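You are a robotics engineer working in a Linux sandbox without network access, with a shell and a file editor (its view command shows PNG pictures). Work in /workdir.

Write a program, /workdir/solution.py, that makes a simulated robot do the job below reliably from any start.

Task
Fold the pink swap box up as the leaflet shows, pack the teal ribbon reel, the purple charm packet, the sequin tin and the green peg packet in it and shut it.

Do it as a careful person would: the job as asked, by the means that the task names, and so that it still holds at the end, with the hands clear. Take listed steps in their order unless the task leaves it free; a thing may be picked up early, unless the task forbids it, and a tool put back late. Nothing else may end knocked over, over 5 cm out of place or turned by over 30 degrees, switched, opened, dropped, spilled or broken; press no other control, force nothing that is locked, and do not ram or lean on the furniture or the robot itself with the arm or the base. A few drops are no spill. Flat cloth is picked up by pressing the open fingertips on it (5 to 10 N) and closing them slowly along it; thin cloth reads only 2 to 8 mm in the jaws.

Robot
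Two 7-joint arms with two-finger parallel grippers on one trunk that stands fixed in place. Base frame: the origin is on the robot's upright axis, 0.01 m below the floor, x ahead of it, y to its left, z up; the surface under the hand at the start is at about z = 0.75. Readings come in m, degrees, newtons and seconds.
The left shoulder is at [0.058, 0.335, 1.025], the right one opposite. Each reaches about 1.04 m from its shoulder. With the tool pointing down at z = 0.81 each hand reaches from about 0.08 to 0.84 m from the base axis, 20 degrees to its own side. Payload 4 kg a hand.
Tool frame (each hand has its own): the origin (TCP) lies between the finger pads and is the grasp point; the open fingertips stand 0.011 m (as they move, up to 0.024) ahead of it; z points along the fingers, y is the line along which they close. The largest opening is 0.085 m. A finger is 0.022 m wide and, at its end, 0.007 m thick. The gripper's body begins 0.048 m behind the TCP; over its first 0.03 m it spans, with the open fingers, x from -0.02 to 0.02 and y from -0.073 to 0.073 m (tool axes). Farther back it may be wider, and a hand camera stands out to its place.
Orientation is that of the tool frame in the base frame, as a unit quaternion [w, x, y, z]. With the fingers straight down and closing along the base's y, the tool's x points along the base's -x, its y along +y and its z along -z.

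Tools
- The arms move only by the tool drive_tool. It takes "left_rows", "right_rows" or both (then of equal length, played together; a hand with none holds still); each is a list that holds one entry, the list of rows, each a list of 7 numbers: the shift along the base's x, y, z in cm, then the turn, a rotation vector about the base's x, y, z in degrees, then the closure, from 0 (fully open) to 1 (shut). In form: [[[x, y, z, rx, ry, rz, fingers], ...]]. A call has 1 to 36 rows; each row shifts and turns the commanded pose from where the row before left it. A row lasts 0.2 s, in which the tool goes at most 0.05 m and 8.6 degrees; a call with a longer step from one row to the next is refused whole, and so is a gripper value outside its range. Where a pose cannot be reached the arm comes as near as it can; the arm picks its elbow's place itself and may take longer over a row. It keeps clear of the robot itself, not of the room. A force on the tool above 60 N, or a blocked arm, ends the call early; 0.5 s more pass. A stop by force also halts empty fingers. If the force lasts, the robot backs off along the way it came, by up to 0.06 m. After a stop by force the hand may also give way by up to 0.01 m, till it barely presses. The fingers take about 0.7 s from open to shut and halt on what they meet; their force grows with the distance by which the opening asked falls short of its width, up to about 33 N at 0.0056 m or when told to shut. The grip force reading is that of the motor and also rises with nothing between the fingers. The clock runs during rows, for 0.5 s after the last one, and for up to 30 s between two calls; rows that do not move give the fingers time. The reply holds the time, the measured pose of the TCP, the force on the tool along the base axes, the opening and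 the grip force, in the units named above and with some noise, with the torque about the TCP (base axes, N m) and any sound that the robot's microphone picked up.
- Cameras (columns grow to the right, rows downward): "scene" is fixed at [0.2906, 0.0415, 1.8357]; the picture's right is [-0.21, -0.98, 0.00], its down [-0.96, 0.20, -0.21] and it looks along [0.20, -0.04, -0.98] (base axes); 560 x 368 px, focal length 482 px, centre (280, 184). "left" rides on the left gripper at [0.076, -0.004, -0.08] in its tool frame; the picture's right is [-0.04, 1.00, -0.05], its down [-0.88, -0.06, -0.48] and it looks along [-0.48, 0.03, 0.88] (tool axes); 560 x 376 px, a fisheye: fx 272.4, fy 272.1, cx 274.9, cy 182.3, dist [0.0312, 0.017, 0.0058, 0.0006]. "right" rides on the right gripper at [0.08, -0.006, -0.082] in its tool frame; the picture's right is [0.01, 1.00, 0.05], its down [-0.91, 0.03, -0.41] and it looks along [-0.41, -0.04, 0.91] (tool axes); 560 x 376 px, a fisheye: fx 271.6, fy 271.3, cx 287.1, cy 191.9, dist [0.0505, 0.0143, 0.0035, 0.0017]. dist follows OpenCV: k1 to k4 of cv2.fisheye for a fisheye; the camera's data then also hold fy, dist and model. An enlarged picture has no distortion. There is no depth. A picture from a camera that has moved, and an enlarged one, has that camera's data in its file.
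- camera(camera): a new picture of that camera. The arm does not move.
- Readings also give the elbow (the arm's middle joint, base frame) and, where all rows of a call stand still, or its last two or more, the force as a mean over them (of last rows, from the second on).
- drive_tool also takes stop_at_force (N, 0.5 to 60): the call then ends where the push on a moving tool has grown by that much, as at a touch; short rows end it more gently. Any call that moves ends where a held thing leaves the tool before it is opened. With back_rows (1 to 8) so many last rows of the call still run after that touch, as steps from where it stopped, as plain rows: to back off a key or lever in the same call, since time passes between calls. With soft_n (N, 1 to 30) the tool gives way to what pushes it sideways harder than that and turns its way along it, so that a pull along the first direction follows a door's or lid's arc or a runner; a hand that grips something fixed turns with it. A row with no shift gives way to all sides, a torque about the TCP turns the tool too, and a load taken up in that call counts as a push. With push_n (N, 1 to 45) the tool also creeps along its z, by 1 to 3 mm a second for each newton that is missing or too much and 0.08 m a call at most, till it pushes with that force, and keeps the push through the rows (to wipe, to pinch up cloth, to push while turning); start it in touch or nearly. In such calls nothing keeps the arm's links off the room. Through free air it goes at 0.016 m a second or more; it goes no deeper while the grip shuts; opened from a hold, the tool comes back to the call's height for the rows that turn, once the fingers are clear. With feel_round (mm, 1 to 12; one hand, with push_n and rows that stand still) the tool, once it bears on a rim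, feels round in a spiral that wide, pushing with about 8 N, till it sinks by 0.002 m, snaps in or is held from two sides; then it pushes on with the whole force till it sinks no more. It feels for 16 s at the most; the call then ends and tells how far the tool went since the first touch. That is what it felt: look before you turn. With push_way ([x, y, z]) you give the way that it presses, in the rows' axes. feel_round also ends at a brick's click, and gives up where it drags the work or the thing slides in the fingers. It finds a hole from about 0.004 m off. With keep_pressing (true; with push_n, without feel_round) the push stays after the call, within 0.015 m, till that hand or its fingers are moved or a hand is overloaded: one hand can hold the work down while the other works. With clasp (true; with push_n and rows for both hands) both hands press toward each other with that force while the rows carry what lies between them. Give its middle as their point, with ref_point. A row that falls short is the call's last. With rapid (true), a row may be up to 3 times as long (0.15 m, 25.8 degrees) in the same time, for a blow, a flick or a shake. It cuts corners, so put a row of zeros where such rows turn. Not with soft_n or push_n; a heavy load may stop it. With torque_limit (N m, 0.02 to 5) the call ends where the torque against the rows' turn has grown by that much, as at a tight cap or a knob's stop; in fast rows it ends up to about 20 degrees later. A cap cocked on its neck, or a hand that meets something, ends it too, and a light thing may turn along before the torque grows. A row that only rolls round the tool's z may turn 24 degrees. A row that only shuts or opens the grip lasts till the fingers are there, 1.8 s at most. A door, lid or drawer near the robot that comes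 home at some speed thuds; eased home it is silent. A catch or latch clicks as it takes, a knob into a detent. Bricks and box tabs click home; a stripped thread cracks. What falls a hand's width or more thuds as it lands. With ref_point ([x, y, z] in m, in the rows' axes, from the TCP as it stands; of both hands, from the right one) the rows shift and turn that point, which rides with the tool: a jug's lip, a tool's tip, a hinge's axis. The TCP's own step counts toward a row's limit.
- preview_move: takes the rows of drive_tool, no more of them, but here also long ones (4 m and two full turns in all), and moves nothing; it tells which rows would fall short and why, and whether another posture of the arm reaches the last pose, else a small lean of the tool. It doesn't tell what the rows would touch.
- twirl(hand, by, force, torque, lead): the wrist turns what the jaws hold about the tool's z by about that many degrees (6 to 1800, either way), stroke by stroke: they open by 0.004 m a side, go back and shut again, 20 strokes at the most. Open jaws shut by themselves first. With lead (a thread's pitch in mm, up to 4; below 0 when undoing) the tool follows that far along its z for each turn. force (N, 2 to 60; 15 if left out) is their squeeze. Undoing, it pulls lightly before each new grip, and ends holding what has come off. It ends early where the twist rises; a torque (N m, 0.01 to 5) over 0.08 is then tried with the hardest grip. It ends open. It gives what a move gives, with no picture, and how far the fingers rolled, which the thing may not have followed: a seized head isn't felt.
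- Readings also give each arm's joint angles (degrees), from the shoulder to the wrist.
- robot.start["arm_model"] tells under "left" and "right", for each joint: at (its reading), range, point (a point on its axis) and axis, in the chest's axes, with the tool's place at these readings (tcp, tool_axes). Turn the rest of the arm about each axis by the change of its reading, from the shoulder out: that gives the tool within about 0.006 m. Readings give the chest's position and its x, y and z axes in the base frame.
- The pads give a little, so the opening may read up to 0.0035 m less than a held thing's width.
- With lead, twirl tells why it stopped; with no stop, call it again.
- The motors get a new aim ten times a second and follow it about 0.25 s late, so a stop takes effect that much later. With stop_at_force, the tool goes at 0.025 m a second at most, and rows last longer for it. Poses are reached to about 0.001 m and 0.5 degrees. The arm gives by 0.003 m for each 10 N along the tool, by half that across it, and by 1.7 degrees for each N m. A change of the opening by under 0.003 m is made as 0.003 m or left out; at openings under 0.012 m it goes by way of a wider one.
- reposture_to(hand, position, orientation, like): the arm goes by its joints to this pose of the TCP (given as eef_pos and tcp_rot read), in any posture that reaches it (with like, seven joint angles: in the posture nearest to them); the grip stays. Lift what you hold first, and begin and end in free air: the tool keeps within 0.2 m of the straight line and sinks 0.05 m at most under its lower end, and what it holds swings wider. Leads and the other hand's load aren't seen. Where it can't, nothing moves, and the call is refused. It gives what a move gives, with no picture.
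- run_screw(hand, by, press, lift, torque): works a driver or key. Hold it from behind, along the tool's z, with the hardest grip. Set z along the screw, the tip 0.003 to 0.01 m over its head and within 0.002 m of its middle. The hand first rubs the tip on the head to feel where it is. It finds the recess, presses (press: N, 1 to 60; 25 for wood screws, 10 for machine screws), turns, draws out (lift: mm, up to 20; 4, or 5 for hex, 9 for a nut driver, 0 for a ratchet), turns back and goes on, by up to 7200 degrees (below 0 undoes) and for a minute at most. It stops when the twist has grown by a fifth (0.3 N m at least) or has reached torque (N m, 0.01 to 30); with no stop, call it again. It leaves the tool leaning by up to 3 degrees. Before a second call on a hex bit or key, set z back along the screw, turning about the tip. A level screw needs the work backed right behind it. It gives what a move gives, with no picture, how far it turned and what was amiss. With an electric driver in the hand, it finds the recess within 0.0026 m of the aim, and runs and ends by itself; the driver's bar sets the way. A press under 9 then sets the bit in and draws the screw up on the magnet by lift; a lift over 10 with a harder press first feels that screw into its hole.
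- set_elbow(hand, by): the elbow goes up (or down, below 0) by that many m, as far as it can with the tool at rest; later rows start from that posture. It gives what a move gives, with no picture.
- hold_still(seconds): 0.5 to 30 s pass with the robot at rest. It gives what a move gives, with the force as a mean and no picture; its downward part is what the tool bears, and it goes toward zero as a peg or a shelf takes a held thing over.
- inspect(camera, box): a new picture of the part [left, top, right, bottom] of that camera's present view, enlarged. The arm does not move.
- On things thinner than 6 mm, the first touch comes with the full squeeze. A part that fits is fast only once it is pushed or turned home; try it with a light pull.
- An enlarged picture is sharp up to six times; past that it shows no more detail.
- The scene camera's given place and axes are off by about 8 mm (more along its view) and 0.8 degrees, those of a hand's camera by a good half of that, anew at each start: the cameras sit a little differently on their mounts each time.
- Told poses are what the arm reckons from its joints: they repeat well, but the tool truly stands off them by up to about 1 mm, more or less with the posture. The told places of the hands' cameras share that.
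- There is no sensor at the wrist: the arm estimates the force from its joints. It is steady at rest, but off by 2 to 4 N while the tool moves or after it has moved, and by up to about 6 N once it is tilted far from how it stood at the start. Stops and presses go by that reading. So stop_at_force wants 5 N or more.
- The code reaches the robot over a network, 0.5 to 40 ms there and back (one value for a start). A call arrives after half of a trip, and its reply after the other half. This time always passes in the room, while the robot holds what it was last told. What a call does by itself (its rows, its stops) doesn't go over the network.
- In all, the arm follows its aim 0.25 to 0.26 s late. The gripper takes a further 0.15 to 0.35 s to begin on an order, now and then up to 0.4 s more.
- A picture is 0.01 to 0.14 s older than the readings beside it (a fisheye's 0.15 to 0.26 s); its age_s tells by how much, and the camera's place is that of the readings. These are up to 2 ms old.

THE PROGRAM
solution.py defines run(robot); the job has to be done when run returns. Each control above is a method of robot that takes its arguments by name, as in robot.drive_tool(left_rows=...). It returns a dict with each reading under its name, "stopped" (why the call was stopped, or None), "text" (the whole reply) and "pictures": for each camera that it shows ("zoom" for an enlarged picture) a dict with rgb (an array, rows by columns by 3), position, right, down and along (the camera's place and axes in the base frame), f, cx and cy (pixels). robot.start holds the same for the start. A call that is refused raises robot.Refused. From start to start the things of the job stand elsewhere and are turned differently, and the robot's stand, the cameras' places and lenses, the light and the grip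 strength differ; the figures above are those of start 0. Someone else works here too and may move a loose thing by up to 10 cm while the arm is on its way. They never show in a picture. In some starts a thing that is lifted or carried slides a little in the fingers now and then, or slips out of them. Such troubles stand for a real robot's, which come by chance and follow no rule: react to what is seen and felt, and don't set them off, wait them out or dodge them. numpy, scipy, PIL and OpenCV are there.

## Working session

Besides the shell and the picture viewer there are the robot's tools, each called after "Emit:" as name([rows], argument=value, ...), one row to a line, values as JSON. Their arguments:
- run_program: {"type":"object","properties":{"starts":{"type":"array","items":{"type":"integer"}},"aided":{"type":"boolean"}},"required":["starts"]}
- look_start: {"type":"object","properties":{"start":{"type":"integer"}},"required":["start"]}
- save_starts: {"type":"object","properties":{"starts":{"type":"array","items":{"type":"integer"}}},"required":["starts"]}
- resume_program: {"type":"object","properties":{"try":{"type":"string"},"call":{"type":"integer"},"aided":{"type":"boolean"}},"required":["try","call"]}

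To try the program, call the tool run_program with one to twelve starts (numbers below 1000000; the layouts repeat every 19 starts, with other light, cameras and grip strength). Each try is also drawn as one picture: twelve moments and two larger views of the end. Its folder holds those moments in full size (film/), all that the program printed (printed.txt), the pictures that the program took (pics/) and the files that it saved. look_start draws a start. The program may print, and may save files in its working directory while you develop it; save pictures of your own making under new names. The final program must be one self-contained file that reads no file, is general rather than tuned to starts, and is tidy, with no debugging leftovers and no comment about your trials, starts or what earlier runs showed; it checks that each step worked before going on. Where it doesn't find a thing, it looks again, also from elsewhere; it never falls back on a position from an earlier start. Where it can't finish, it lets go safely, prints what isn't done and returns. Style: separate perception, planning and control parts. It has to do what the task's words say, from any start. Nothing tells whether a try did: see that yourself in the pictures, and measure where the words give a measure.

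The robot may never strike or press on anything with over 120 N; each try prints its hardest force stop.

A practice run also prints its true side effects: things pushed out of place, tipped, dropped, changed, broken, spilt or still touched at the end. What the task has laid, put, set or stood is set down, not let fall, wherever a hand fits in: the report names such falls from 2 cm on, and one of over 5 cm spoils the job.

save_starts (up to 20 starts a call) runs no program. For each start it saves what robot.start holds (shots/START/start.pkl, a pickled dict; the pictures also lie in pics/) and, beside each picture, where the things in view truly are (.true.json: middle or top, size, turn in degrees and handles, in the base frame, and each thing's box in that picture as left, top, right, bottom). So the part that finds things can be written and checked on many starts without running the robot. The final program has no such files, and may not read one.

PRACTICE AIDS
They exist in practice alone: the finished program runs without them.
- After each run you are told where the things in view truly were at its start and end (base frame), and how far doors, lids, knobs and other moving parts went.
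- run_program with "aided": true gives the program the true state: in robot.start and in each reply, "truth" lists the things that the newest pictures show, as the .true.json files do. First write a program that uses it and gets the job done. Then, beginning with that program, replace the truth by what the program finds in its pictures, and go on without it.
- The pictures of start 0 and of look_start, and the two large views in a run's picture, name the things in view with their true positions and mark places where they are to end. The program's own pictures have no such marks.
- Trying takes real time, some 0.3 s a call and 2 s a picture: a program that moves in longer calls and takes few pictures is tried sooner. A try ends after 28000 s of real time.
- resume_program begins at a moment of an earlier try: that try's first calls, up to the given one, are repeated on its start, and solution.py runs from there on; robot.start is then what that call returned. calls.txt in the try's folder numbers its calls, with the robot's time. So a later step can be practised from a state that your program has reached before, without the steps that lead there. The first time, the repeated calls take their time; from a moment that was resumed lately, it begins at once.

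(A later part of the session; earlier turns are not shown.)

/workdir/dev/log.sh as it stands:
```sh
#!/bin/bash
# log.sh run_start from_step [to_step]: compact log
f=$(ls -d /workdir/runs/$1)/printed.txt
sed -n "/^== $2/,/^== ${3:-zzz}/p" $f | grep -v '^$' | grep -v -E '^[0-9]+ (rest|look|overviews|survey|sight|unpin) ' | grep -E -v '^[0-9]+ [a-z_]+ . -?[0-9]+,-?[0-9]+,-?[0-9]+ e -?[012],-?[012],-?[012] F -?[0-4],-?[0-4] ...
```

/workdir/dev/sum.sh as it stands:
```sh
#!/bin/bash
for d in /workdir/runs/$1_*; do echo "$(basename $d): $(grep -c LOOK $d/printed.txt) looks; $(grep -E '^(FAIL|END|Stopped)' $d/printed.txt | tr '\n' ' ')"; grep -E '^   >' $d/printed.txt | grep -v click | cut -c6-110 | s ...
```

Emit:
run_program(starts=[0,3,4,7,8,12,13,14,16,18], aided=true)

```text
start 0: the program ran to its end; ended at 934 s after 442 calls; force stops 0; side effects: none; picture: runs/065_start0/film.png
truly, at the start (base frame, m): pink swap box middle [0.48, 0.058, 0.751], turned -176.0 degrees; teal ribbon reel middle [0.595, 0.382, 0.759], turned 146.0 degrees; pink swap box inside top [0.48, 0.057, 0.753], turned -176.0 degrees; purple charm packet middle [0.643, -0.376, 0.759], turned -118.0 degrees; sequin tin middle [0.426, 0.412, 0.76], turned 52.0 degrees; green peg packet middle [0.497, -0.311, 0.758], turned 176.0 degrees; pink swap box wall top middle [0.471, 0.196, 0.751], turned to -0.0 degrees (shut 90.0, open 0.0); pink swap box inner wall middle [0.47, 0.223, 0.751], turned to 0.0 degrees (shut 90.0, open 0.0); pink swap box front wall middle [0.473, 0.169, 0.751], turned to -0.0 degrees (shut 90.0, open 0.0); pink swap box left front ear middle [0.578, 0.177, 0.751], turned to -0.0 degrees (shut 90.0, open 0.0); pink swap box right front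 ear middle [0.368, 0.164, 0.751], turned to -0.0 degrees (shut 90.0, open 0.0); pink swap box right lid wing middle [0.398, -0.167, 0.751], turned to 0.0 degrees (shut 90.0, open 0.0); pink swap box lid middle [0.493, -0.158, 0.751], turned to 0.0 degrees (shut 90.0, open 0.0); pink swap box left side middle [0.585, 0.065, 0.751], turned to 0.0 degrees (shut 90.0, open 0.0); pink swap box lid flap middle [0.5, -0.258, 0.751], turned to 0.0 degrees (shut 90.0, open 0.0); pink swap box right back ear middle [0.382, -0.058, 0.751], turned to 0.0 degrees (shut 90.0, open 0.0)
truly, at the end (base frame, m): pink swap box middle [0.431, 0.054, 0.751], turned -175.0 degrees; pink swap box inside top [0.431, 0.052, 0.753], turned -175.0 degrees; pink swap box wall top middle [0.423, 0.137, 0.799], turned to 90.2 degrees (shut 90.0, open 0.0); pink swap box front wall middle [0.423, 0.14, 0.776], turned to 89.4 degrees (shut 90.0, open 0.0); pink swap box inner wall middle [0.424, 0.133, 0.776], turned to 89.9 degrees (shut 90.0, open 0.0); pink swap box lid flap middle [0.424, 0.129, 0.776], turned to 84.9 degrees (shut 90.0, open 0.0); pink swap box lid middle [0.432, 0.047, 0.798], turned to 93.7 degrees (shut 90.0, open 0.0); pink swap box left side middle [0.512, 0.061, 0.776], turned to 90.0 degrees (shut 90.0, open 0.0); pink swap box left lid wing middle [0.506, 0.056, 0.779], turned to 95.9 degrees (shut 90.0, open 0.0); pink swap box back wall middle [0.439, -0.034, 0.776], turned to 87.5 degrees (shut 90.0, open 0.0); pink swap box right side middle [0.35, 0.046, 0.776], turned to 89.9 degrees (shut 90.0, open 0.0)
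truly, parts that move: pink swap box wall top turns from 90 (shut) to 0 (open) degrees: -0 at the start, -0 to 97.2 on the way, 90.2 at the end; pink swap box inner wall turns from 90 (shut) to 0 (open) degrees: 0 at the start, 0 to 107.9 on the way, 89.9 at the end; pink swap box front wall turns from 90 (shut) to 0 (open) degrees: -0 at the start, -0.1 to 90.7 on the way, 89.4 at the end; pink swap box left front ear turns from 90 (shut) to 0 (open) degrees: -0 at the start, -65 to 153.9 on the way, 89.6 at the end; pink swap box right front ear turns from 90 (shut) to 0 (open) degrees: -0 at the start, -59.8 to 156.9 on the way, 89.6 at the end; pink swap box right lid wing turns from 90 (shut) to 0 (open) degrees: 0 at the start, 0 to 163.1 on the way, 97.3 at the end; pink swap box lid turns from 90 (shut) to 0 (open) degrees: 0 at the start, -1.4 to 93.7 on the way, 93.7 at the end; pink swap box left side turns from 90 (shut) to 0 (open) degrees: 0 at the start, 0 to 156.7 on the way, 90 at the end

start 3: the program ran to its end; ended at 982 s after 455 calls; force stops 0; side effects: none; picture: runs/065_start3/film.png
truly, at the start (base frame, m): pink swap box middle [0.651, -0.078, 0.732], turned 163.0 degrees; teal ribbon reel middle [0.571, 0.129, 0.74], turned -70.0 degrees; pink swap box inside top [0.65, -0.08, 0.733], turned 163.0 degrees; purple charm packet middle [0.803, -0.53, 0.739], turned -82.0 degrees; sequin tin middle [0.673, 0.239, 0.739], turned -127.0 degrees; green peg packet middle [0.481, -0.498, 0.739], turned -66.0 degrees; pink swap box lid flap middle [0.558, -0.382, 0.732], turned to 0.0 degrees (shut 90.0, open 0.0); pink swap box right lid wing middle [0.495, -0.26, 0.732], turned to 0.0 degrees (shut 90.0, open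 0.0); pink swap box lid middle [0.588, -0.285, 0.732], turned to 0.0 degrees (shut 90.0, open 0.0); pink swap box left lid wing middle [0.678, -0.316, 0.732], turned to 0.0 degrees (shut 90.0, open 0.0); pink swap box right back ear middle [0.518, -0.153, 0.732], turned to 0.0 degrees (shut 90.0, open 0.0); pink swap box back wall middle [0.618, -0.184, 0.732], turned to -0.0 degrees (shut 90.0, open 0.0); pink swap box right front ear middle [0.583, 0.06, 0.732], turned to -0.0 degrees (shut 90.0, open 0.0); pink swap box left back ear middle [0.719, -0.214, 0.732], turned to 0.0 degrees (shut 90.0, open 0.0); pink swap box right side middle [0.55, -0.047, 0.732], turned to 0.0 degrees (shut 90.0, open 0.0); pink swap box wall top middle [0.691, 0.054, 0.732], turned to -0.0 degrees (shut 90.0, open 0.0)
truly, at the end (base frame, m): pink swap box inside top [0.584, 0.041, 0.733], turned -180.0 degrees; pink swap box wall top middle [0.584, 0.126, 0.78], turned to 90.5 degrees (shut 90.0, open 0.0); pink swap box front wall middle [0.584, 0.129, 0.756], turned to 89.5 degrees (shut 90.0, open 0.0); pink swap box inner wall middle [0.584, 0.123, 0.756], turned to 90.0 degrees (shut 90.0, open 0.0); pink swap box lid flap middle [0.584, 0.118, 0.76], turned to 85.6 degrees (shut 90.0, open 0.0); pink swap box right side middle [0.503, 0.042, 0.756], turned to 90.1 degrees (shut 90.0, open 0.0); pink swap box right lid wing middle [0.509, 0.038, 0.761], turned to 95.1 degrees (shut 90.0, open 0.0); pink swap box lid middle [0.584, 0.035, 0.78], turned to 92.6 degrees (shut 90.0, open 0.0); pink swap box back wall middle [0.584, -0.045, 0.756], turned to 87.4 degrees (shut 90.0, open 0.0)
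truly, parts that move: pink swap box lid flap turns from 90 (shut) to 0 (open) degrees: 0 at the start, 0 to 111.1 on the way, 85.6 at the end; pink swap box right lid wing turns from 90 (shut) to 0 (open) degrees: 0 at the start, 0 to 160.3 on the way, 95.1 at the end; pink swap box lid turns from 90 (shut) to 0 (open) degrees: 0 at the start, -1.7 to 92.7 on the way, 92.6 at the end; pink swap box left lid wing turns from 90 (shut) to 0 (open) degrees: 0 at the start, 0 to 158 on the way, 93.7 at the end; pink swap box right back ear turns from 90 (shut) to 0 (open) degrees: 0 at the start, -53.7 to 161.5 on the way, 89.4 at the end; pink swap box back wall turns from 90 (shut) to 0 (open) degrees: -0 at the start, -0.1 to 90.5 on the way, 87.4 at the end; pink swap box right front ear turns from 90 (shut) to 0 (open) degrees: -0 at the start, -53.8 to 156.4 on the way, 89.6 at the end; pink swap box left back ear turns from 90 (shut) to 0 (open) degrees: 0 at the start, -58 to 156.7 on the way, 89.4 at the end

start 4: the program ran to its end; ended at 938 s after 430 calls; force stops 0; side effects: none; picture: runs/065_start4/film.png
truly, at the start (base frame, m): pink swap box middle [0.403, 0.144, 0.74], turned 176.0 degrees; teal ribbon reel middle [0.498, -0.17, 0.748], turned 130.0 degrees; pink swap box inside top [0.403, 0.143, 0.742], turned 176.0 degrees; purple charm packet middle [0.349, 0.444, 0.748], turned -146.0 degrees; sequin tin middle [0.609, 0.437, 0.749], turned -64.0 degrees; green peg packet middle [0.589, -0.348, 0.748], turned 144.0 degrees; pink swap box inner wall middle [0.416, 0.309, 0.74], turned to 0.0 degrees (shut 90.0, open 0.0); pink swap box left lid wing middle [0.482, -0.082, 0.74], turned to 0.0 degrees (shut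 90.0, open 0.0); pink swap box wall top middle [0.414, 0.282, 0.74], turned to -0.0 degrees (shut 90.0, open 0.0); pink swap box lid middle [0.387, -0.071, 0.74], turned to 0.0 degrees (shut 90.0, open 0.0); pink swap box left front ear middle [0.517, 0.249, 0.74], turned to -0.0 degrees (shut 90.0, open 0.0); pink swap box front wall middle [0.412, 0.255, 0.74], turned to -0.0 degrees (shut 90.0, open 0.0); pink swap box lid flap middle [0.38, -0.172, 0.74], turned to 0.0 degrees (shut 90.0, open 0.0); pink swap box left back ear middle [0.5, 0.027, 0.74], turned to 0.0 degrees (shut 90.0, open 0.0); pink swap box back wall middle [0.395, 0.034, 0.74], turned to -0.0 degrees (shut 90.0, open 0.0); pink swap box right lid wing middle [0.292, -0.067, 0.74], turned to 0.0 degrees (shut 90.0, open 0.0)
truly, at the end (base frame, m): pink swap box middle [0.428, 0.037, 0.74], turned -180.0 degrees; pink swap box wall top middle [0.427, 0.121, 0.788], turned to 91.6 degrees (shut 90.0, open 0.0); pink swap box front wall middle [0.427, 0.124, 0.764], turned to 89.5 degrees (shut 90.0, open 0.0); pink swap box left front ear middle [0.479, 0.121, 0.764], turned to 89.6 degrees (shut 90.0, open 0.0); pink swap box inner wall middle [0.427, 0.117, 0.764], turned to 88.9 degrees (shut 90.0, open 0.0); pink swap box lid flap middle [0.427, 0.113, 0.768], turned to 85.4 degrees (shut 90.0, open 0.0); pink swap box back wall middle [0.428, -0.051, 0.764], turned to 87.4 degrees (shut 90.0, open 0.0); pink swap box lid middle [0.428, 0.03, 0.788], turned to 92.8 degrees (shut 90.0, open 0.0); pink swap box left lid wing middle [0.503, 0.033, 0.769], turned to 95.1 degrees (shut 90.0, open 0.0); pink swap box left side middle [0.509, 0.037, 0.764], turned to 90.0 degrees (shut 90.0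, open 0.0); pink swap box right lid wing middle [0.353, 0.033, 0.769], turned to 97.2 degrees (shut 90.0, open 0.0); pink swap box right side middle [0.346, 0.037, 0.764], turned to 90.6 degrees (shut 90.0, open 0.0)
truly, parts that move: pink swap box inner wall turns from 90 (shut) to 0 (open) degrees: 0 at the start, 0 to 108.9 on the way, 88.9 at the end; pink swap box left lid wing turns from 90 (shut) to 0 (open) degrees: 0 at the start, 0 to 160.4 on the way, 95.1 at the end; pink swap box wall top turns from 90 (shut) to 0 (open) degrees: -0 at the start, -0.1 to 98.4 on the way, 91.6 at the end; pink swap box lid turns from 90 (shut) to 0 (open) degrees: 0 at the start, -1.6 to 92.9 on the way, 92.8 at the end; pink swap box left front ear turns from 90 (shut) to 0 (open) degrees: -0 at the start, -68.7 to 150 on the way, 89.6 at the end; pink swap box front wall turns from 90 (shut) to 0 (open) degrees: -0 at the start, -0.1 to 90.7 on the way, 89.5 at the end; pink swap box lid flap turns from 90 (shut) to 0 (open) degrees: 0 at the start, 0 to 107 on the way, 85.4 at the end; pink swap box left back ear turns from 90 (shut) to 0 (open) degrees: 0 at the start, -68.7 to 160 on the way, 89.4 at the end

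start 7: the program ran to its end; ended at 998 s after 478 calls; force stops 0; side effects: none; picture: runs/065_start7/film.png
truly, at the start (base frame, m): pink swap box middle [0.518, -0.134, 0.737], turned -175.0 degrees; teal ribbon reel middle [0.554, -0.576, 0.745], turned -37.0 degrees; pink swap box inside top [0.519, -0.136, 0.738], turned -175.0 degrees; purple charm packet middle [0.684, 0.081, 0.744], turned -19.0 degrees; sequin tin middle [0.46, -0.522, 0.745], turned 178.0 degrees; green peg packet middle [0.573, 0.115, 0.745], turned 162.0 degrees; pink swap box inner wall middle [0.504, 0.031, 0.737], turned to 0.0 degrees (shut 90.0, open 0.0); pink swap box wall top middle [0.506, 0.004, 0.737], turned to -0.0 degrees (shut 90.0, open 0.0); pink swap box front wall middle [0.509, -0.024, 0.737], turned to -0.0 degrees (shut 90.0, open 0.0); pink swap box right front ear middle [0.403, -0.031, 0.737], turned to -0.0 degrees (shut 90.0, open 0.0); pink swap box left front ear middle [0.614, -0.013, 0.737], turned to -0.0 degrees (shut 90.0, open 0.0); pink swap box lid flap middle [0.546, -0.45, 0.737], turned to 0.0 degrees (shut 90.0, open 0.0); pink swap box right side middle [0.413, -0.143, 0.737], turned to 0.0 degrees (shut 90.0, open 0.0); pink swap box right lid wing middle [0.442, -0.361, 0.737], turned to 0.0 degrees (shut 90.0, open 0.0); pink swap box lid middle [0.537, -0.349, 0.737], turned to 0.0 degrees (shut 90.0, open 0.0); pink swap box left side middle [0.624, -0.125, 0.737], turned to 0.0 degrees (shut 90.0, open 0.0)
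truly, at the end (base frame, m): pink swap box middle [0.55, 0.045, 0.737], turned -179.0 degrees; pink swap box inside top [0.55, 0.044, 0.738], turned -179.0 degrees; pink swap box wall top middle [0.549, 0.129, 0.785], turned to 90.1 degrees (shut 90.0, open 0.0); pink swap box front wall middle [0.549, 0.132, 0.761], turned to 89.5 degrees (shut 90.0, open 0.0); pink swap box lid flap middle [0.549, 0.121, 0.766], turned to 85.9 degrees (shut 90.0, open 0.0); pink swap box inner wall middle [0.549, 0.126, 0.761], turned to 90.5 degrees (shut 90.0, open 0.0); pink swap box right side middle [0.468, 0.044, 0.761], turned to 90.6 degrees (shut 90.0, open 0.0); pink swap box right lid wing middle [0.475, 0.041, 0.767], turned to 97.9 degrees (shut 90.0, open 0.0); pink swap box lid middle [0.55, 0.038, 0.785], turned to 92.3 degrees (shut 90.0, open 0.0); pink swap box back wall middle [0.551, -0.042, 0.761], turned to 87.4 degrees (shut 90.0, open 0.0); pink swap box left lid wing middle [0.625, 0.042, 0.767], turned to 95.1 degrees (shut 90.0, open 0.0); pink swap box left side middle [0.631, 0.046, 0.761], turned to 90.3 degrees (shut 90.0, open 0.0)
truly, parts that move: pink swap box inner wall turns from 90 (shut) to 0 (open) degrees: 0 at the start, 0 to 107.9 on the way, 90.5 at the end; pink swap box wall top turns from 90 (shut) to 0 (open) degrees: -0 at the start, -0.1 to 98.8 on the way, 90.1 at the end; pink swap box front wall turns from 90 (shut) to 0 (open) degrees: -0 at the start, -0.1 to 91 on the way, 89.5 at the end; pink swap box right front ear turns from 90 (shut) to 0 (open) degrees: -0 at the start, -68.2 to 161.9 on the way, 89.6 at the end; pink swap box left front ear turns from 90 (shut) to 0 (open) degrees: -0 at the start, -46.9 to 151.8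 on the way, 89.6 at the end; pink swap box lid flap turns from 90 (shut) to 0 (open) degrees: 0 at the start, 0 to 108.5 on the way, 85.9 at the end; pink swap box right side turns from 90 (shut) to 0 (open) degrees: 0 at the start, 0 to 157.5 on the way, 90.6 at the end; pink swap box right lid wing turns from 90 (shut) to 0 (open) degrees: 0 at the start, 0 to 164.3 on the way, 97.9 at the end

start 8: the program ran to its end; ended at 957 s after 458 calls; force stops 0; side effects: none; picture: runs/065_start8/film.png
truly, at the start (base frame, m): pink swap box middle [0.506, -0.081, 0.744], turned -9.0 degrees; teal ribbon reel middle [0.555, -0.381, 0.753], turned -37.0 degrees; pink swap box inside top [0.507, -0.079, 0.746], turned -9.0 degrees; purple charm packet middle [0.757, 0.379, 0.752], turned 137.0 degrees; sequin tin middle [0.372, -0.297, 0.752], turned 35.0 degrees; green peg packet middle [0.627, 0.373, 0.751], turned -50.0 degrees; pink swap box lid middle [0.54, 0.133, 0.744], turned to 0.0 degrees (shut 90.0, open 0.0); pink swap box left lid wing middle [0.446, 0.151, 0.744], turned to 0.0 degrees (shut 90.0, open 0.0); pink swap box lid flap middle [0.556, 0.233, 0.744], turned to 0.0 degrees (shut 90.0, open 0.0); pink swap box inner wall middle [0.481, -0.244, 0.744], turned to 0.0 degrees (shut 90.0, open 0.0); pink swap box right lid wing middle [0.635, 0.121, 0.744], turned to 0.0 degrees (shut 90.0, open 0.0); pink swap box wall top middle [0.485, -0.217, 0.744], turned to -0.0 degrees (shut 90.0, open 0.0); pink swap box back wall middle [0.524, 0.029, 0.744], turned to -0.0 degrees (shut 90.0, open 0.0); pink swap box right front ear middle [0.593, -0.208, 0.744], turned to -0.0 degrees (shut 90.0, open 0.0); pink swap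 box front wall middle [0.489, -0.19, 0.744], turned to -0.0 degrees (shut 90.0, open 0.0); pink swap box left back ear middle [0.42, 0.045, 0.744], turned to 0.0 degrees (shut 90.0, open 0.0)
truly, at the end (base frame, m): pink swap box middle [0.519, -0.033, 0.744], turned 0.0 degrees; teal ribbon reel middle [0.562, 0.0, 0.756], turned -32.0 degrees; pink swap box inside top [0.519, -0.031, 0.746], turned 0.0 degrees; purple charm packet middle [0.553, -0.066, 0.755], turned 179.0 degrees; sequin tin middle [0.478, 0.001, 0.755], turned 44.0 degrees; green peg packet middle [0.481, -0.064, 0.754], turned -1.0 degrees; pink swap box wall top middle [0.518, -0.117, 0.792], turned to 89.5 degrees (shut 90.0, open 0.0); pink swap box front wall middle [0.518, -0.12, 0.769], turned to 89.5 degrees (shut 90.0, open 0.0); pink swap box inner wall middle [0.518, -0.113, 0.769], turned to 91.1 degrees (shut 90.0, open 0.0); pink swap box lid flap middle [0.518, -0.109, 0.77], turned to 84.8 degrees (shut 90.0, open 0.0); pink swap box right front ear middle [0.57, -0.117, 0.768], turned to 89.6 degrees (shut 90.0, open 0.0); pink swap box left back ear middle [0.465, 0.051, 0.768], turned to 89.4 degrees (shut 90.0, open 0.0); pink swap box back wall middle [0.519, 0.055, 0.769], turned to 87.4 degrees (shut 90.0, open 0.0); pink swap box left side middle [0.437, -0.032, 0.769], turned to 90.2 degrees (shut 90.0, open 0.0); pink swap box lid middle [0.519, -0.026, 0.791], turned to 93.4 degrees (shut 90.0, open 0.0); pink swap box left lid wing middle [0.445, -0.028, 0.773], turned to 99.0 degrees (shut 90.0, open 0.0)
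truly, parts that move: pink swap box lid turns from 90 (shut) to 0 (open) degrees: 0 at the start, -1.7 to 93.4 on the way, 93.4 at the end; pink swap box left lid wing turns from 90 (shut) to 0 (open) degrees: 0 at the start, 0 to 165.9 on the way, 99 at the end; pink swap box lid flap turns from 90 (shut) to 0 (open) degrees: 0 at the start, 0 to 114 on the way, 84.8 at the end; pink swap box inner wall turns from 90 (shut) to 0 (open) degrees: 0 at the start, 0 to 107.6 on the way, 91.1 at the end; pink swap box right lid wing turns from 90 (shut) to 0 (open) degrees: 0 at the start, 0 to 158.8 on the way, 94.6 at the end; pink swap box wall top turns from 90 (shut) to 0 (open) degrees: -0 at the start, -0 to 98.5 on the way, 89.5 at the end; pink swap box back wall turns from 90 (shut) to 0 (open) degrees: -0 at the start, -0 to 90.5 on the way, 87.4 at the end; pink swap box right front ear turns from 90 (shut) to 0 (open) degrees: -0 at the start, -52.6 to 153.6 on the way, 89.6 at the end

start 12: the program ran to its end; ended at 932 s after 444 calls; force stops 0; side effects: none; picture: runs/065_start12/film.png
truly, at the start (base frame, m): pink swap box middle [0.502, 0.056, 0.733], turned 171.0 degrees; teal ribbon reel middle [0.709, 0.387, 0.741], turned 100.0 degrees; pink swap box inside top [0.502, 0.054, 0.734], turned 171.0 degrees; purple charm packet middle [0.603, -0.313, 0.741], turned 100.0 degrees; sequin tin middle [0.744, -0.311, 0.741], turned 29.0 degrees; green peg packet middle [0.437, 0.433, 0.741], turned 29.0 degrees; pink swap box lid middle [0.468, -0.157, 0.733], turned to 0.0 degrees (shut 90.0, open 0.0); pink swap box left lid wing middle [0.562, -0.175, 0.733], turned to 0.0 degrees (shut 90.0, open 0.0); pink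 swap box lid flap middle [0.452, -0.257, 0.733], turned to 0.0 degrees (shut 90.0, open 0.0); pink swap box right lid wing middle [0.373, -0.146, 0.733], turned to 0.0 degrees (shut 90.0, open 0.0); pink swap box inner wall middle [0.528, 0.219, 0.733], turned to 0.0 degrees (shut 90.0, open 0.0); pink swap box back wall middle [0.485, -0.053, 0.733], turned to -0.0 degrees (shut 90.0, open 0.0); pink swap box left back ear middle [0.589, -0.069, 0.733], turned to 0.0 degrees (shut 90.0, open 0.0); pink swap box wall top middle [0.523, 0.193, 0.733], turned to -0.0 degrees (shut 90.0, open 0.0); pink swap box front wall middle [0.519, 0.166, 0.733], turned to -0.0 degrees (shut 90.0, open 0.0); pink swap box right back ear middle [0.38, -0.036, 0.733], turned to 0.0 degrees (shut 90.0, open 0.0)
truly, at the end (base frame, m): pink swap box inside top [0.471, 0.043, 0.734], turned -177.0 degrees; pink swap box wall top middle [0.466, 0.128, 0.781], turned to 91.1 degrees (shut 90.0, open 0.0); pink swap box front wall middle [0.465, 0.131, 0.757], turned to 89.5 degrees (shut 90.0, open 0.0); pink swap box inner wall middle [0.466, 0.125, 0.757], turned to 89.5 degrees (shut 90.0, open 0.0); pink swap box lid flap middle [0.466, 0.12, 0.76], turned to 85.2 degrees (shut 90.0, open 0.0); pink swap box lid middle [0.471, 0.037, 0.78], turned to 93.0 degrees (shut 90.0, open 0.0); pink swap box back wall middle [0.475, -0.043, 0.757], turned to 87.4 degrees (shut 90.0, open 0.0); pink swap box right lid wing middle [0.396, 0.036, 0.762], turned to 96.8 degrees (shut 90.0, open 0.0); pink swap box right side middle [0.389, 0.04, 0.757], turned to 90.0 degrees (shut 90.0, open 0.0); pink swap box left lid wing middle [0.546, 0.045, 0.762], turned to 94.7 degrees (shut 90.0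, open 0.0); pink swap box left side middle [0.552, 0.049, 0.757], turned to 90.0 degrees (shut 90.0, open 0.0)
truly, parts that move: pink swap box lid turns from 90 (shut) to 0 (open) degrees: 0 at the start, -2.2 to 93 on the way, 93 at the end; pink swap box left lid wing turns from 90 (shut) to 0 (open) degrees: 0 at the start, 0 to 159.6 on the way, 94.7 at the end; pink swap box lid flap turns from 90 (shut) to 0 (open) degrees: 0 at the start, 0 to 108.1 on the way, 85.2 at the end; pink swap box right lid wing turns from 90 (shut) to 0 (open) degrees: 0 at the start, 0 to 163 on the way, 96.8 at the end; pink swap box inner wall turns from 90 (shut) to 0 (open) degrees: 0 at the start, 0 to 107.8 on the way, 89.5 at the end; pink swap box back wall turns from 90 (shut) to 0 (open) degrees: -0 at the start, -0 to 90.5 on the way, 87.4 at the end; pink swap box left back ear turns from 90 (shut) to 0 (open) degrees: 0 at the start, -60.2 to 159.3 on the way, 89.4 at the end; pink swap box wall top turns from 90 (shut) to 0 (open) degrees: -0 at the start, -0.3 to 98.3 on the way, 91.1 at the end

start 13: the program ran to its end; ended at 615 s after 249 calls; force stops 1, the hardest at 60 N; side effects: none; picture: runs/065_start13/film.png
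truly, at the start (base frame, m): pink swap box middle [0.562, 0.046, 0.747], turned 16.0 degrees; teal ribbon reel middle [0.639, -0.229, 0.754], turned -65.0 degrees; pink swap box inside top [0.562, 0.047, 0.748], turned 16.0 degrees; purple charm packet middle [0.715, -0.443, 0.755], turned -29.0 degrees; sequin tin middle [0.695, 0.368, 0.755], turned -113.0 degrees; green peg packet middle [0.488, 0.444, 0.754], turned 50.0 degrees; pink swap box lid middle [0.504, 0.254, 0.747], turned to 0.0 degrees (shut 90.0, open 0.0); pink swap box left lid wing middle [0.411, 0.231, 0.747], turned to 0.0 degrees (shut 90.0, open 0.0); pink swap box back wall middle [0.532, 0.153, 0.747], turned to -0.0 degrees (shut 90.0, open 0.0); pink swap box right lid wing middle [0.595, 0.283, 0.747], turned to 0.0 degrees (shut 90.0, open 0.0); pink swap box lid flap middle [0.477, 0.351, 0.747], turned to 0.0 degrees (shut 90.0, open 0.0); pink swap box left back ear middle [0.431, 0.124, 0.747], turned to 0.0 degrees (shut 90.0, open 0.0); pink swap box right back ear middle [0.634, 0.18, 0.747], turned to 0.0 degrees (shut 90.0, open 0.0); pink swap box left side middle [0.46, 0.017, 0.747], turned to 0.0 degrees (shut 90.0, open 0.0); pink swap box right side middle [0.664, 0.074, 0.747], turned to 0.0 degrees (shut 90.0, open 0.0); pink swap box left front ear middle [0.491, -0.091, 0.747], turned to -0.0 degrees (shut 90.0, open 0.0)
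truly, at the end (base frame, m): pink swap box middle [0.473, -0.042, 0.747], turned -3.0 degrees; teal ribbon reel middle [0.48, -0.452, 0.754], turned -77.0 degrees; pink swap box inside top [0.473, -0.04, 0.749], turned -3.0 degrees; purple charm packet middle [0.715, -0.443, 0.755], turned -29.0 degrees; sequin tin middle [0.695, 0.368, 0.755], turned -113.0 degrees; green peg packet middle [0.488, 0.444, 0.754], turned 50.0 degrees; pink swap box lid flap middle [0.489, 0.275, 0.747], turned to 0.0 degrees (shut 90.0, open 0.0); pink swap box wall top middle [0.468, -0.157, 0.788], turned to 56.4 degrees (shut 90.0, open 0.0); pink swap box inner wall middle [0.469, -0.136, 0.804], turned to 38.4 degrees (shut 90.0, open 0.0); pink swap box left lid wing middle [0.389, 0.182, 0.747], turned to 0.0 degrees (shut 90.0, open 0.0); pink swap box lid middle [0.484, 0.174, 0.747], turned to 0.1 degrees (shut 90.0, open 0.0); pink swap box front wall middle [0.468, -0.143, 0.766], turned to 52.1 degrees (shut 90.0, open 0.0); pink swap box left front ear middle [0.418, -0.123, 0.77], turned to 88.6 degrees (shut 90.0, open 0.0); pink swap box right front ear middle [0.521, -0.128, 0.77], turned to 88.5 degrees (shut 90.0, open 0.0); pink swap box right lid wing middle [0.58, 0.173, 0.747], turned to 0.1 degrees (shut 90.0, open 0.0); pink swap box back wall middle [0.479, 0.069, 0.747], turned to -0.1 degrees (shut 90.0, open 0.0)
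truly, parts that move: pink swap box lid turns from 90 (shut) to 0 (open) degrees: 0 at the start, 0 to 0.2 on the way, 0.1 at the end; pink swap box left lid wing turns from 90 (shut) to 0 (open) degrees: 0 at the start, 0 to 0 on the way, 0 at the end; pink swap box back wall turns from 90 (shut) to 0 (open) degrees: -0 at the start, -0.3 to 1.2 on the way, -0.1 at the end; pink swap box right lid wing turns from 90 (shut) to 0 (open) degrees: 0 at the start, 0 to 0.1 on the way, 0.1 at the end; pink swap box lid flap turns from 90 (shut) to 0 (open) degrees: 0 at the start, 0 to 0 on the way, 0 at the end; pink swap box left back ear turns from 90 (shut) to 0 (open) degrees: 0 at the start, -61.8 to 163.1 on the way, 86.9 at the end; pink swap box right back ear turns from 90 (shut) to 0 (open) degrees: 0 at the start, -61.8 to 159.2 on the way, 84.5 at the end; pink swap box left side turns from 90 (shut) to 0 (open) degrees: 0 at the start, 0 to 155.6 on the way, 91.9 at the end

start 14: the program ran to its end; ended at 600 s after 241 calls; force stops 1, the hardest at 60 N; side effects: none; picture: runs/065_start14/film.png
truly, at the start (base frame, m): pink swap box middle [0.52, 0.113, 0.744], turned 162.0 degrees; teal ribbon reel middle [0.549, 0.36, 0.752], turned -75.0 degrees; pink swap box inside top [0.52, 0.112, 0.745], turned 162.0 degrees; purple charm packet middle [0.814, -0.235, 0.751], turned -134.0 degrees; sequin tin middle [0.637, 0.348, 0.752], turned 94.0 degrees; green peg packet middle [0.635, -0.285, 0.752], turned 116.0 degrees; pink swap box lid flap middle [0.422, -0.188, 0.744], turned to 0.0 degrees (shut 90.0, open 0.0); pink swap box lid middle [0.453, -0.093, 0.744], turned to 0.0 degrees (shut 90.0, open 0.0); pink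 swap box right front ear middle [0.455, 0.253, 0.744], turned to -0.0 degrees (shut 90.0, open 0.0); pink swap box right lid wing middle [0.362, -0.066, 0.744], turned to 0.0 degrees (shut 90.0, open 0.0); pink swap box left lid wing middle [0.543, -0.125, 0.744], turned to 0.0 degrees (shut 90.0, open 0.0); pink swap box wall top middle [0.563, 0.244, 0.744], turned to -0.0 degrees (shut 90.0, open 0.0); pink swap box inner wall middle [0.572, 0.27, 0.744], turned to 0.0 degrees (shut 90.0, open 0.0); pink swap box front wall middle [0.555, 0.218, 0.744], turned to -0.0 degrees (shut 90.0, open 0.0); pink swap box right side middle [0.42, 0.146, 0.744], turned to 0.0 degrees (shut 90.0, open 0.0); pink swap box back wall middle [0.486, 0.008, 0.744], turned to -0.0 degrees (shut 90.0, open 0.0)
truly, at the end (base frame, m): pink swap box middle [0.441, 0.031, 0.744], turned -178.0 degrees; teal ribbon reel middle [0.549, 0.36, 0.752], turned -75.0 degrees; pink swap box inside top [0.441, 0.029, 0.746], turned -178.0 degrees; purple charm packet middle [0.814, -0.235, 0.751], turned -134.0 degrees; sequin tin middle [0.637, 0.348, 0.752], turned 94.0 degrees; green peg packet middle [0.496, -0.449, 0.752], turned 180.0 degrees; pink swap box lid flap middle [0.453, -0.286, 0.744], turned to 0.0 degrees (shut 90.0, open 0.0); pink swap box wall top middle [0.437, 0.146, 0.785], turned to 56.5 degrees (shut 90.0, open 0.0); pink swap box inner wall middle [0.438, 0.125, 0.802], turned to 36.4 degrees (shut 90.0, open 0.0); pink swap box lid middle [0.449, -0.185, 0.744], turned to 0.0 degrees (shut 90.0, open 0.0); pink swap box right lid wing middle [0.354, -0.192, 0.744], turned to 0.0 degrees (shut 90.0, open 0.0); pink swap box left lid wing middle [0.545, -0.185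, 0.744], turned to 0.0 degrees (shut 90.0, open 0.0); pink swap box front wall middle [0.437, 0.132, 0.763], turned to 52.1 degrees (shut 90.0, open 0.0); pink swap box left front ear middle [0.489, 0.117, 0.767], turned to 88.6 degrees (shut 90.0, open 0.0); pink swap box right front ear middle [0.386, 0.113, 0.767], turned to 88.5 degrees (shut 90.0, open 0.0); pink swap box back wall middle [0.445, -0.08, 0.744], turned to -0.0 degrees (shut 90.0, open 0.0)
truly, parts that move: pink swap box lid flap turns from 90 (shut) to 0 (open) degrees: 0 at the start, 0 to 0 on the way, 0 at the end; pink swap box lid turns from 90 (shut) to 0 (open) degrees: 0 at the start, 0 to 0 on the way, 0 at the end; pink swap box right front ear turns from 90 (shut) to 0 (open) degrees: -0 at the start, -57.2 to 162.9 on the way, 88.5 at the end; pink swap box right lid wing turns from 90 (shut) to 0 (open) degrees: 0 at the start, 0 to 0 on the way, 0 at the end; pink swap box left lid wing turns from 90 (shut) to 0 (open) degrees: 0 at the start, 0 to 0 on the way, 0 at the end; pink swap box wall top turns from 90 (shut) to 0 (open) degrees: -0 at the start, -0 to 98.1 on the way, 56.5 at the end; pink swap box inner wall turns from 90 (shut) to 0 (open) degrees: 0 at the start, 0 to 68.3 on the way, 36.4 at the end; pink swap box front wall turns from 90 (shut) to 0 (open) degrees: -0 at the start, -0.1 to 90.8 on the way, 52.1 at the end

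start 16: the program ran to its end; ended at 937 s after 434 calls; force stops 0; side effects: none; picture: runs/065_start16/film.png
truly, at the start (base frame, m): pink swap box middle [0.482, 0.017, 0.74], turned -150.0 degrees; teal ribbon reel middle [0.474, 0.262, 0.748], turned -112.0 degrees; pink swap box inside top [0.483, 0.016, 0.741], turned -150.0 degrees; purple charm packet middle [0.484, -0.36, 0.747], turned -49.0 degrees; sequin tin middle [0.706, 0.224, 0.747], turned 162.0 degrees; green peg packet middle [0.455, -0.531, 0.748], turned 117.0 degrees; pink swap box right lid wing middle [0.508, -0.221, 0.74], turned to 0.0 degrees (shut 90.0, open 0.0); pink swap box front wall middle [0.427, 0.113, 0.74], turned to -0.0 degrees (shut 90.0, open 0.0); pink swap box wall top middle [0.413, 0.137, 0.74], turned to -0.0 degrees (shut 90.0, open 0.0); pink swap box right back ear middle [0.445, -0.131, 0.74], turned to 0.0 degrees (shut 90.0, open 0.0); pink swap box inner wall middle [0.4, 0.161, 0.74], turned to 0.0 degrees (shut 90.0, open 0.0); pink swap box lid middle [0.589, -0.171, 0.74], turned to 0.0 degrees (shut 90.0, open 0.0); pink swap box left front ear middle [0.517, 0.167, 0.74], turned to -0.0 degrees (shut 90.0, open 0.0); pink swap box lid flap middle [0.639, -0.258, 0.74], turned to 0.0 degrees (shut 90.0, open 0.0); pink swap box right front ear middle [0.334, 0.062, 0.74], turned to -0.0 degrees (shut 90.0, open 0.0); pink swap box left side middle [0.573, 0.07, 0.74], turned to 0.0 degrees (shut 90.0, open 0.0)
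truly, at the end (base frame, m): pink swap box middle [0.436, 0.045, 0.74], turned -176.0 degrees; pink swap box inside top [0.436, 0.043, 0.741], turned -176.0 degrees; pink swap box wall top middle [0.43, 0.128, 0.788], turned to 90.0 degrees (shut 90.0, open 0.0); pink swap box front wall middle [0.429, 0.131, 0.764], turned to 89.5 degrees (shut 90.0, open 0.0); pink swap box inner wall middle [0.43, 0.125, 0.764], turned to 90.6 degrees (shut 90.0, open 0.0); pink swap box lid flap middle [0.43, 0.12, 0.769], turned to 85.8 degrees (shut 90.0, open 0.0); pink swap box lid middle [0.437, 0.038, 0.788], turned to 92.4 degrees (shut 90.0, open 0.0); pink swap box left lid wing middle [0.511, 0.046, 0.77], turned to 97.3 degrees (shut 90.0, open 0.0); pink swap box back wall middle [0.443, -0.043, 0.764], turned to 87.4 degrees (shut 90.0, open 0.0); pink swap box left side middle [0.517, 0.051, 0.764], turned to 89.9 degrees (shut 90.0, open 0.0); pink swap box right lid wing middle [0.362, 0.035, 0.77], turned to 97.9 degrees (shut 90.0, open 0.0); pink swap box right side middle [0.355, 0.039, 0.764], turned to 89.9 degrees (shut 90.0, open 0.0)
truly, parts that move: pink swap box right lid wing turns from 90 (shut) to 0 (open) degrees: 0 at the start, 0 to 164.5 on the way, 97.9 at the end; pink swap box front wall turns from 90 (shut) to 0 (open) degrees: -0 at the start, -0 to 90.7 on the way, 89.5 at the end; pink swap box wall top turns from 90 (shut) to 0 (open) degrees: -0 at the start, -0.1 to 97.1 on the way, 90 at the end; pink swap box right back ear turns from 90 (shut) to 0 (open) degrees: 0 at the start, -60.7 to 158.6 on the way, 89.4 at the end; pink swap box inner wall turns from 90 (shut) to 0 (open) degrees: 0 at the start, 0 to 108.1 on the way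, 90.6 at the end; pink swap box lid turns from 90 (shut) to 0 (open) degrees: 0 at the start, -2.3 to 92.5 on the way, 92.4 at the end; pink swap box left front ear turns from 90 (shut) to 0 (open) degrees: -0 at the start, -68.2 to 152.3 on the way, 89.6 at the end; pink swap box lid flap turns from 90 (shut) to 0 (open) degrees: 0 at the start, 0 to 112.6 on the way, 85.8 at the end

start 18: the program ran to its end; ended at 927 s after 431 calls; force stops 0; side effects: none; picture: runs/065_start18/film.png
truly, at the start (base frame, m): pink swap box middle [0.496, 0.243, 0.747], turned -170.0 degrees; teal ribbon reel middle [0.331, 0.603, 0.754], turned -108.0 degrees; pink swap box inside top [0.496, 0.241, 0.748], turned -170.0 degrees; purple charm packet middle [0.375, 0.028, 0.755], turned -67.0 degrees; sequin tin middle [0.644, -0.121, 0.755], turned -52.0 degrees; green peg packet middle [0.404, 0.517, 0.754], turned 35.0 degrees; pink swap box inner wall middle [0.467, 0.405, 0.747], turned to 0.0 degrees (shut 90.0, open 0.0); pink swap box wall top middle [0.471, 0.379, 0.747], turned to -0.0 degrees (shut 90.0, open 0.0); pink swap box front wall middle [0.476, 0.352, 0.747], turned to -0.0 degrees (shut 90.0, open 0.0); pink swap box left front ear middle [0.58, 0.372, 0.747], turned to -0.0 degrees (shut 90.0, open 0.0); pink swap box right lid wing middle [0.44, 0.01, 0.747], turned to 0.0 degrees (shut 90.0, open 0.0); pink swap box right front ear middle [0.372, 0.335, 0.747], turned to -0.0 degrees (shut 90.0, open 0.0); pink swap box right back ear middle [0.411, 0.116, 0.747], turned to 0.0 degrees (shut 90.0, open 0.0); pink swap box lid middle [0.533, 0.03, 0.747], turned to 0.0 degrees (shut 90.0, open 0.0); pink swap box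 back wall middle [0.515, 0.133, 0.747], turned to -0.0 degrees (shut 90.0, open 0.0); pink swap box right side middle [0.392, 0.224, 0.747], turned to 0.0 degrees (shut 90.0, open 0.0)
truly, at the end (base frame, m): pink swap box middle [0.427, 0.053, 0.747], turned -177.0 degrees; pink swap box inside top [0.427, 0.052, 0.748], turned -177.0 degrees; pink swap box wall top middle [0.423, 0.137, 0.795], turned to 91.9 degrees (shut 90.0, open 0.0); pink swap box front wall middle [0.422, 0.14, 0.771], turned to 89.5 degrees (shut 90.0, open 0.0); pink swap box left front ear middle [0.475, 0.14, 0.771], turned to 89.6 degrees (shut 90.0, open 0.0); pink swap box inner wall middle [0.423, 0.134, 0.771], turned to 88.7 degrees (shut 90.0, open 0.0); pink swap box lid flap middle [0.423, 0.129, 0.776], turned to 85.7 degrees (shut 90.0, open 0.0); pink swap box lid middle [0.428, 0.046, 0.795], turned to 92.5 degrees (shut 90.0, open 0.0); pink swap box left lid wing middle [0.502, 0.054, 0.776], turned to 95.9 degrees (shut 90.0, open 0.0); pink swap box left side middle [0.509, 0.058, 0.771], turned to 89.9 degrees (shut 90.0, open 0.0); pink swap box right side middle [0.346, 0.049, 0.771], turned to 89.9 degrees (shut 90.0, open 0.0); pink swap box back wall middle [0.432, -0.034, 0.771], turned to 87.4 degrees (shut 90.0, open 0.0); leaflet middle [0.819, 0.231, 0.878], turned -88.0 degrees
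truly, parts that move: pink swap box inner wall turns from 90 (shut) to 0 (open) degrees: 0 at the start, 0 to 108.9 on the way, 88.7 at the end; pink swap box wall top turns from 90 (shut) to 0 (open) degrees: -0 at the start, -0 to 97.8 on the way, 91.9 at the end; pink swap box front wall turns from 90 (shut) to 0 (open) degrees: -0 at the start, -0.1 to 90.7 on the way, 89.5 at the end; pink swap box left front ear turns from 90 (shut) to 0 (open) degrees: -0 at the start, -68.3 to 149.3 on the way, 89.6 at the end; pink swap box right lid wing turns from 90 (shut) to 0 (open) degrees: 0 at the start, 0 to 162.6 on the way, 96.3 at the end; pink swap box right front ear turns from 90 (shut) to 0 (open) degrees: -0 at the start, -54.8 to 162.1 on the way, 89.6 at the end; pink swap box right back ear turns from 90 (shut) to 0 (open) degrees: 0 at the start, -54.7 to 160.7 on the way, 89.4 at the end; pink swap box lid turns from 90 (shut) to 0 (open) degrees: 0 at the start, -1.8 to 92.6 on the way, 92.5 at the end
```

```bash
cd /workdir && cp -r src dev/src_065 && dev/sum.sh 065 | cut -c1-200; dev/log.sh 065_start13 fold_wall_top | cut -c1-130 | head -24; dev/log.sh 065_start14 fold_wall_top | cut -c1-130 | head -44
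```

```text
065_start0: 35 looks; END top=90 inner=90 front=89 FFE=90 NFE=90 NW=97 lid=94 FS=90 flap=85 NBE=89 NS=90 back=88 FBE=89 FW=96 
      1 stopped in row 2 (left hand): the held thing left the tool; the commanded pose is now the measured one
065_start12: 35 looks; END lid=93 FW=95 flap=85 NW=97 inner=90 back=87 FBE=89 top=91 front=90 NBE=89 NS=90 NFE=90 FS=90 FFE=90 
      1 stopped in row 4 (right hand): the held thing left the tool; the commanded pose is now the measured one
065_start13: 19 looks; FAIL lock_inner_wall the inner wall is not locked END lid=0 NW=0 back=-0 FW=0 flap=0 NBE=87 FBE=84 NS=92 FS=92 NFE=89 front=52 top=56 inner=38 FFE=88 
      1 stopped in row 5 (left hand): the force on the tool passed its limit at 60 N (the readings are from after
065_start14: 18 looks; FAIL lock_inner_wall the inner wall is not locked END flap=0 lid=0 NFE=88 NW=0 FW=0 top=56 inner=36 front=52 NS=92 back=-0 NBE=84 FS=92 FBE=86 FFE=89 
      1 stopped in row 14 (right hand): the force on the tool passed its limit at 60 N (the readings are from aft
065_start16: 35 looks; END NW=98 front=90 top=90 NBE=89 inner=91 lid=92 FFE=90 flap=86 NFE=90 FS=90 NS=90 back=87 FBE=89 FW=97 
065_start18: 34 looks; END inner=89 top=92 front=90 FFE=90 NW=96 NFE=90 NBE=89 lid=92 back=87 NS=90 FS=90 FBE=89 FW=96 flap=86 
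065_start3: 36 looks; END flap=86 NW=95 lid=93 FW=94 NBE=89 back=87 NFE=90 FBE=89 NS=90 top=90 front=90 inner=90 FS=90 FFE=90 
065_start4: 35 looks; END inner=89 FW=95 top=92 lid=93 FFE=90 front=90 flap=85 FBE=89 back=87 NW=97 NFE=90 NS=91 NBE=89 FS=90 
065_start7: 38 looks; END inner=90 top=90 front=90 NFE=90 FFE=90 flap=86 NS=91 NW=98 lid=92 FS=90 NBE=89 back=87 FBE=89 FW=95 
      1 stopped in row 4 (left hand): the held thing left the tool; the commanded pose is now the measured one
065_start8: 36 looks; END lid=93 NW=99 flap=85 inner=91 FW=95 top=90 back=87 FFE=90 front=90 NBE=89 NFE=90 NS=90 FBE=89 FS=90 
== fold_wall_top 167 t 386.8
170 trace r 116,-1,61 e 0,-1,0 F 2,2,0  [0 1 0 y0] NFE=88 front=71 FFE=86
171 trace r 76,-1,51 e -5,-1,16 F 1,8,31  [0 1 0 y0] FS=89 NFE=90 front=90 top=90 FFE=94
== lock_inner_wall 171 t 399.1
172 lock_inne l -25,-1,3 e -2,-4,20 F -8,0,35  [0 1 0 y0] 
173 trace r 75,-2,51 e 4,-2,11 F 12,5,21  [0 1 0 y0] 
174 stroke_in   [0 0 0 y0] 
175 trace r 53,-2,37 e -4,-2,5 F -1,1,8  [0 0 0 y0] top=98 inner=31 FFE=90
176 trace r 49,-1,13 e -4,-1,2 F 0,1,4  [0 0 0 y0] inner=55
177 trace r 70,-1,14 e -16,-1,5 F -17,0,5  [15 -1 0 y0] top=95 inner=65
178 trace r 69,-2,10 e -17,-2,13 F -16,3,20  [15 -1 0 y0] 
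   > stopped in row 5 (left hand): the force on the tool passed its limit at 60 N (the readings are from after the stop); the comm
179 trace r 68,-3,11 e -18,-3,-2 F -1,0,2 STOP [19 0 0 y0] inner=61
180 trace r 81,-1,4 e -5,-1,7 F -4,0,13  [30 0 0 y-1] inner=64
181 trace r 90,1,9 e 0,1,0 F -2,0,0  [53 1 0 y-1] front=86 top=81 inner=53
182 trace r 50,0,14 e 1,0,0 F 4,1,0  [53 1 0 y-1] NFE=87 front=52 top=56 inner=35 FFE=87
185 LOOK fit 0.53 [-2 0 0 y0] moved 53 NS 90/90 FS 91/90 front 52/52
188 trace r 101,0,41 e 2,0,1 F 3,1,1  [-2 0 0 y0] NFE=89 front=84 FFE=89
189 catch_fro   [-2 0 0 y0] 
190 trace r 83,0,37 e 2,0,2 F 6,1,3  [-17 0 0 y0] front=90
191 trace r 76,1,40 e 5,1,0 F 9,0,1  [-23 0 2 y0 t1] 
192 stroke_in   [-23 0 2 y0 t1] 
193 trace r 60,1,34 e 3,1,2 F 7,0,1  [-39 0 0 y0] 
194 trace r 58,0,13 e 5,0,2 F 11,-1,5  [-45 -1 0 y0] 
== fold_wall_top 160 t 371.1
163 trace l 116,1,61 e 0,1,0 F 4,0,0  [0 0 0 y0] NFE=89 front=72 FFE=87
164 trace l 77,1,50 e -4,1,15 F 0,6,33  [0 0 0 y0] top=91 front=90 FS=89 FFE=93
== lock_inner_wall 164 t 383.4
165 lock_inne r -26,0,4 e -2,-6,18 F -11,1,34  [0 0 0 y0] 
166 trace l 76,0,50 e 5,0,10 F 12,4,22  [0 0 0 y0] NFE=95
167 stroke_in   [0 0 0 y0] 
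168 trace l 54,1,37 e -3,1,4 F -1,0,9  [0 0 0 y0] NFE=90 top=98 inner=33 FFE=90
169 trace l 50,1,13 e -3,1,2 F -2,0,5  [0 0 0 y0] inner=54
   > stopped in row 14 (right hand): the force on the tool passed its limit at 60 N (the readings are from after the stop); the co
170 trace l 68,2,13 e -18,2,4 F -19,0,5 STOP [17 0 0 y0] top=96 inner=57
171 trace l 81,-2,3 e -5,-2,6 F -9,2,12  [30 -1 0 y-1] inner=62
172 trace l 86,-1,13 e 0,-1,0 F -3,0,-1  [49 -1 0 y0] top=84 inner=51 front=86
173 trace l 87,-1,3 e 1,-1,6 F 2,4,18  [49 -1 0 y0] top=82
174 trace l 91,0,8 e 0,0,0 F -2,0,-1  [49 -1 0 y0] NFE=87 top=56 inner=32 front=52 FFE=87
178 LOOK fit 0.54 [-1 -1 0 y0] moved 49 NS 90/90 FS 91/90 front 54/52
181 trace l 101,-1,40 e 2,-1,0 F 5,-2,1  [-1 -1 0 y0] NFE=89 front=86 FFE=89
182 catch_fro   [-1 -1 0 y0] 
183 trace l 82,0,35 e 1,0,0 F 1,1,4  [-19 -1 0 y-1] front=88
184 trace l 76,0,39 e 5,0,-1 F 9,-1,0  [-22 -2 2 y-1 t1] front=90
185 stroke_in   [-23 -2 2 y-1 t1] 
186 trace l 61,-1,34 e 4,-1,2 F 8,0,5  [-38 -2 0 y-1] 
187 trace l 57,0,13 e 4,0,2 F 8,1,7  [-46 0 0 y-1] NFE=91 FFE=91
188 trace l 87,0,9 e 1,0,0 F -2,1,-1  [-46 0 0 y-1] NFE=87 front=52 FFE=87
189 trace l 52,0,14 e 3,0,0 F 6,-1,1  [-47 0 0 y-1] NFE=90 front=90 FFE=90
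190 lock_inne l 52,1,44 e 3,1,0 F 2,0,-2  [-47 0 1 y-1] 
192 LOOK fit 0.48 [-1 0 0 y0] moved 45 NS 90/89 FS 91/89 front 54/52
195 trace l 101,0,40 e 2,0,0 F 4,0,0  [-1 0 0 y0] NFE=89 front=85 FFE=89
196 catch_fro   [-1 0 0 y0] 
197 trace l 78,0,49 e -3,0,14 F -2,7,30  [-1 0 0 y0] top=83 front=68
198 trace l 76,0,50 e 5,0,10 F 11,5,21  [-1 0 0 y0] NFE=98 front=70 FFE=98
199 stroke_in   [-1 0 0 y0] NFE=101 front=72 FS=91 FFE=100
200 trace l 62,-2,48 e 4,-2,15 F 12,5,33  [-1 0 0 y0] NFE=104 top=80 front=79 NS=92 FFE=89
201 trace l 62,0,54 e 1,0,1 F 1,-1,-1  [-1 0 0 y0] NFE=89 top=73 inner=34 front=70
202 trace l 54,-2,45 e 3,-2,12 F 7,3,26  [-1 0 0 y0] NFE=91 top=58 inner=64 front=74 FFE=91
203 trace l 55,0,54 e 0,0,1 F -1,0,0  [-1 0 0 y0] NFE=89 top=70 inner=40 front=66 FFE=89
204 trace l 50,-1,45 e 5,-1,12 F 10,3,28  [-1 0 0 y0] NFE=91 top=53 inner=68 front=70 FFE=91
205 trace l 49,0,55 e 0,0,2 F 1,0,0  [-1 0 0 y0] NFE=89 top=69 inner=42 front=65 FFE=89
206 trace l 49,0,61 e 0,0,1 F 1,-1,-1  [-1 0 0 y0] top=57 inner=35 front=52
209 LOOK fit 0.41 [-1 1 0 y0] moved 1 NS 91/92 FS 94/92 front 53/52
212 trace l 101,0,41 e 1,0,1 F 6,1,1  [-1 1 0 y0] front=87
213 catch_fro   [-1 1 0 y0] 
214 trace l 78,-1,50 e -3,-1,15 F 0,6,30  [-1 1 0 y0] top=77 inner=39 front=65
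215 trace l 77,-1,50 e 6,-1,10 F 11,4,22  [-1 1 0 y0] NFE=92
```

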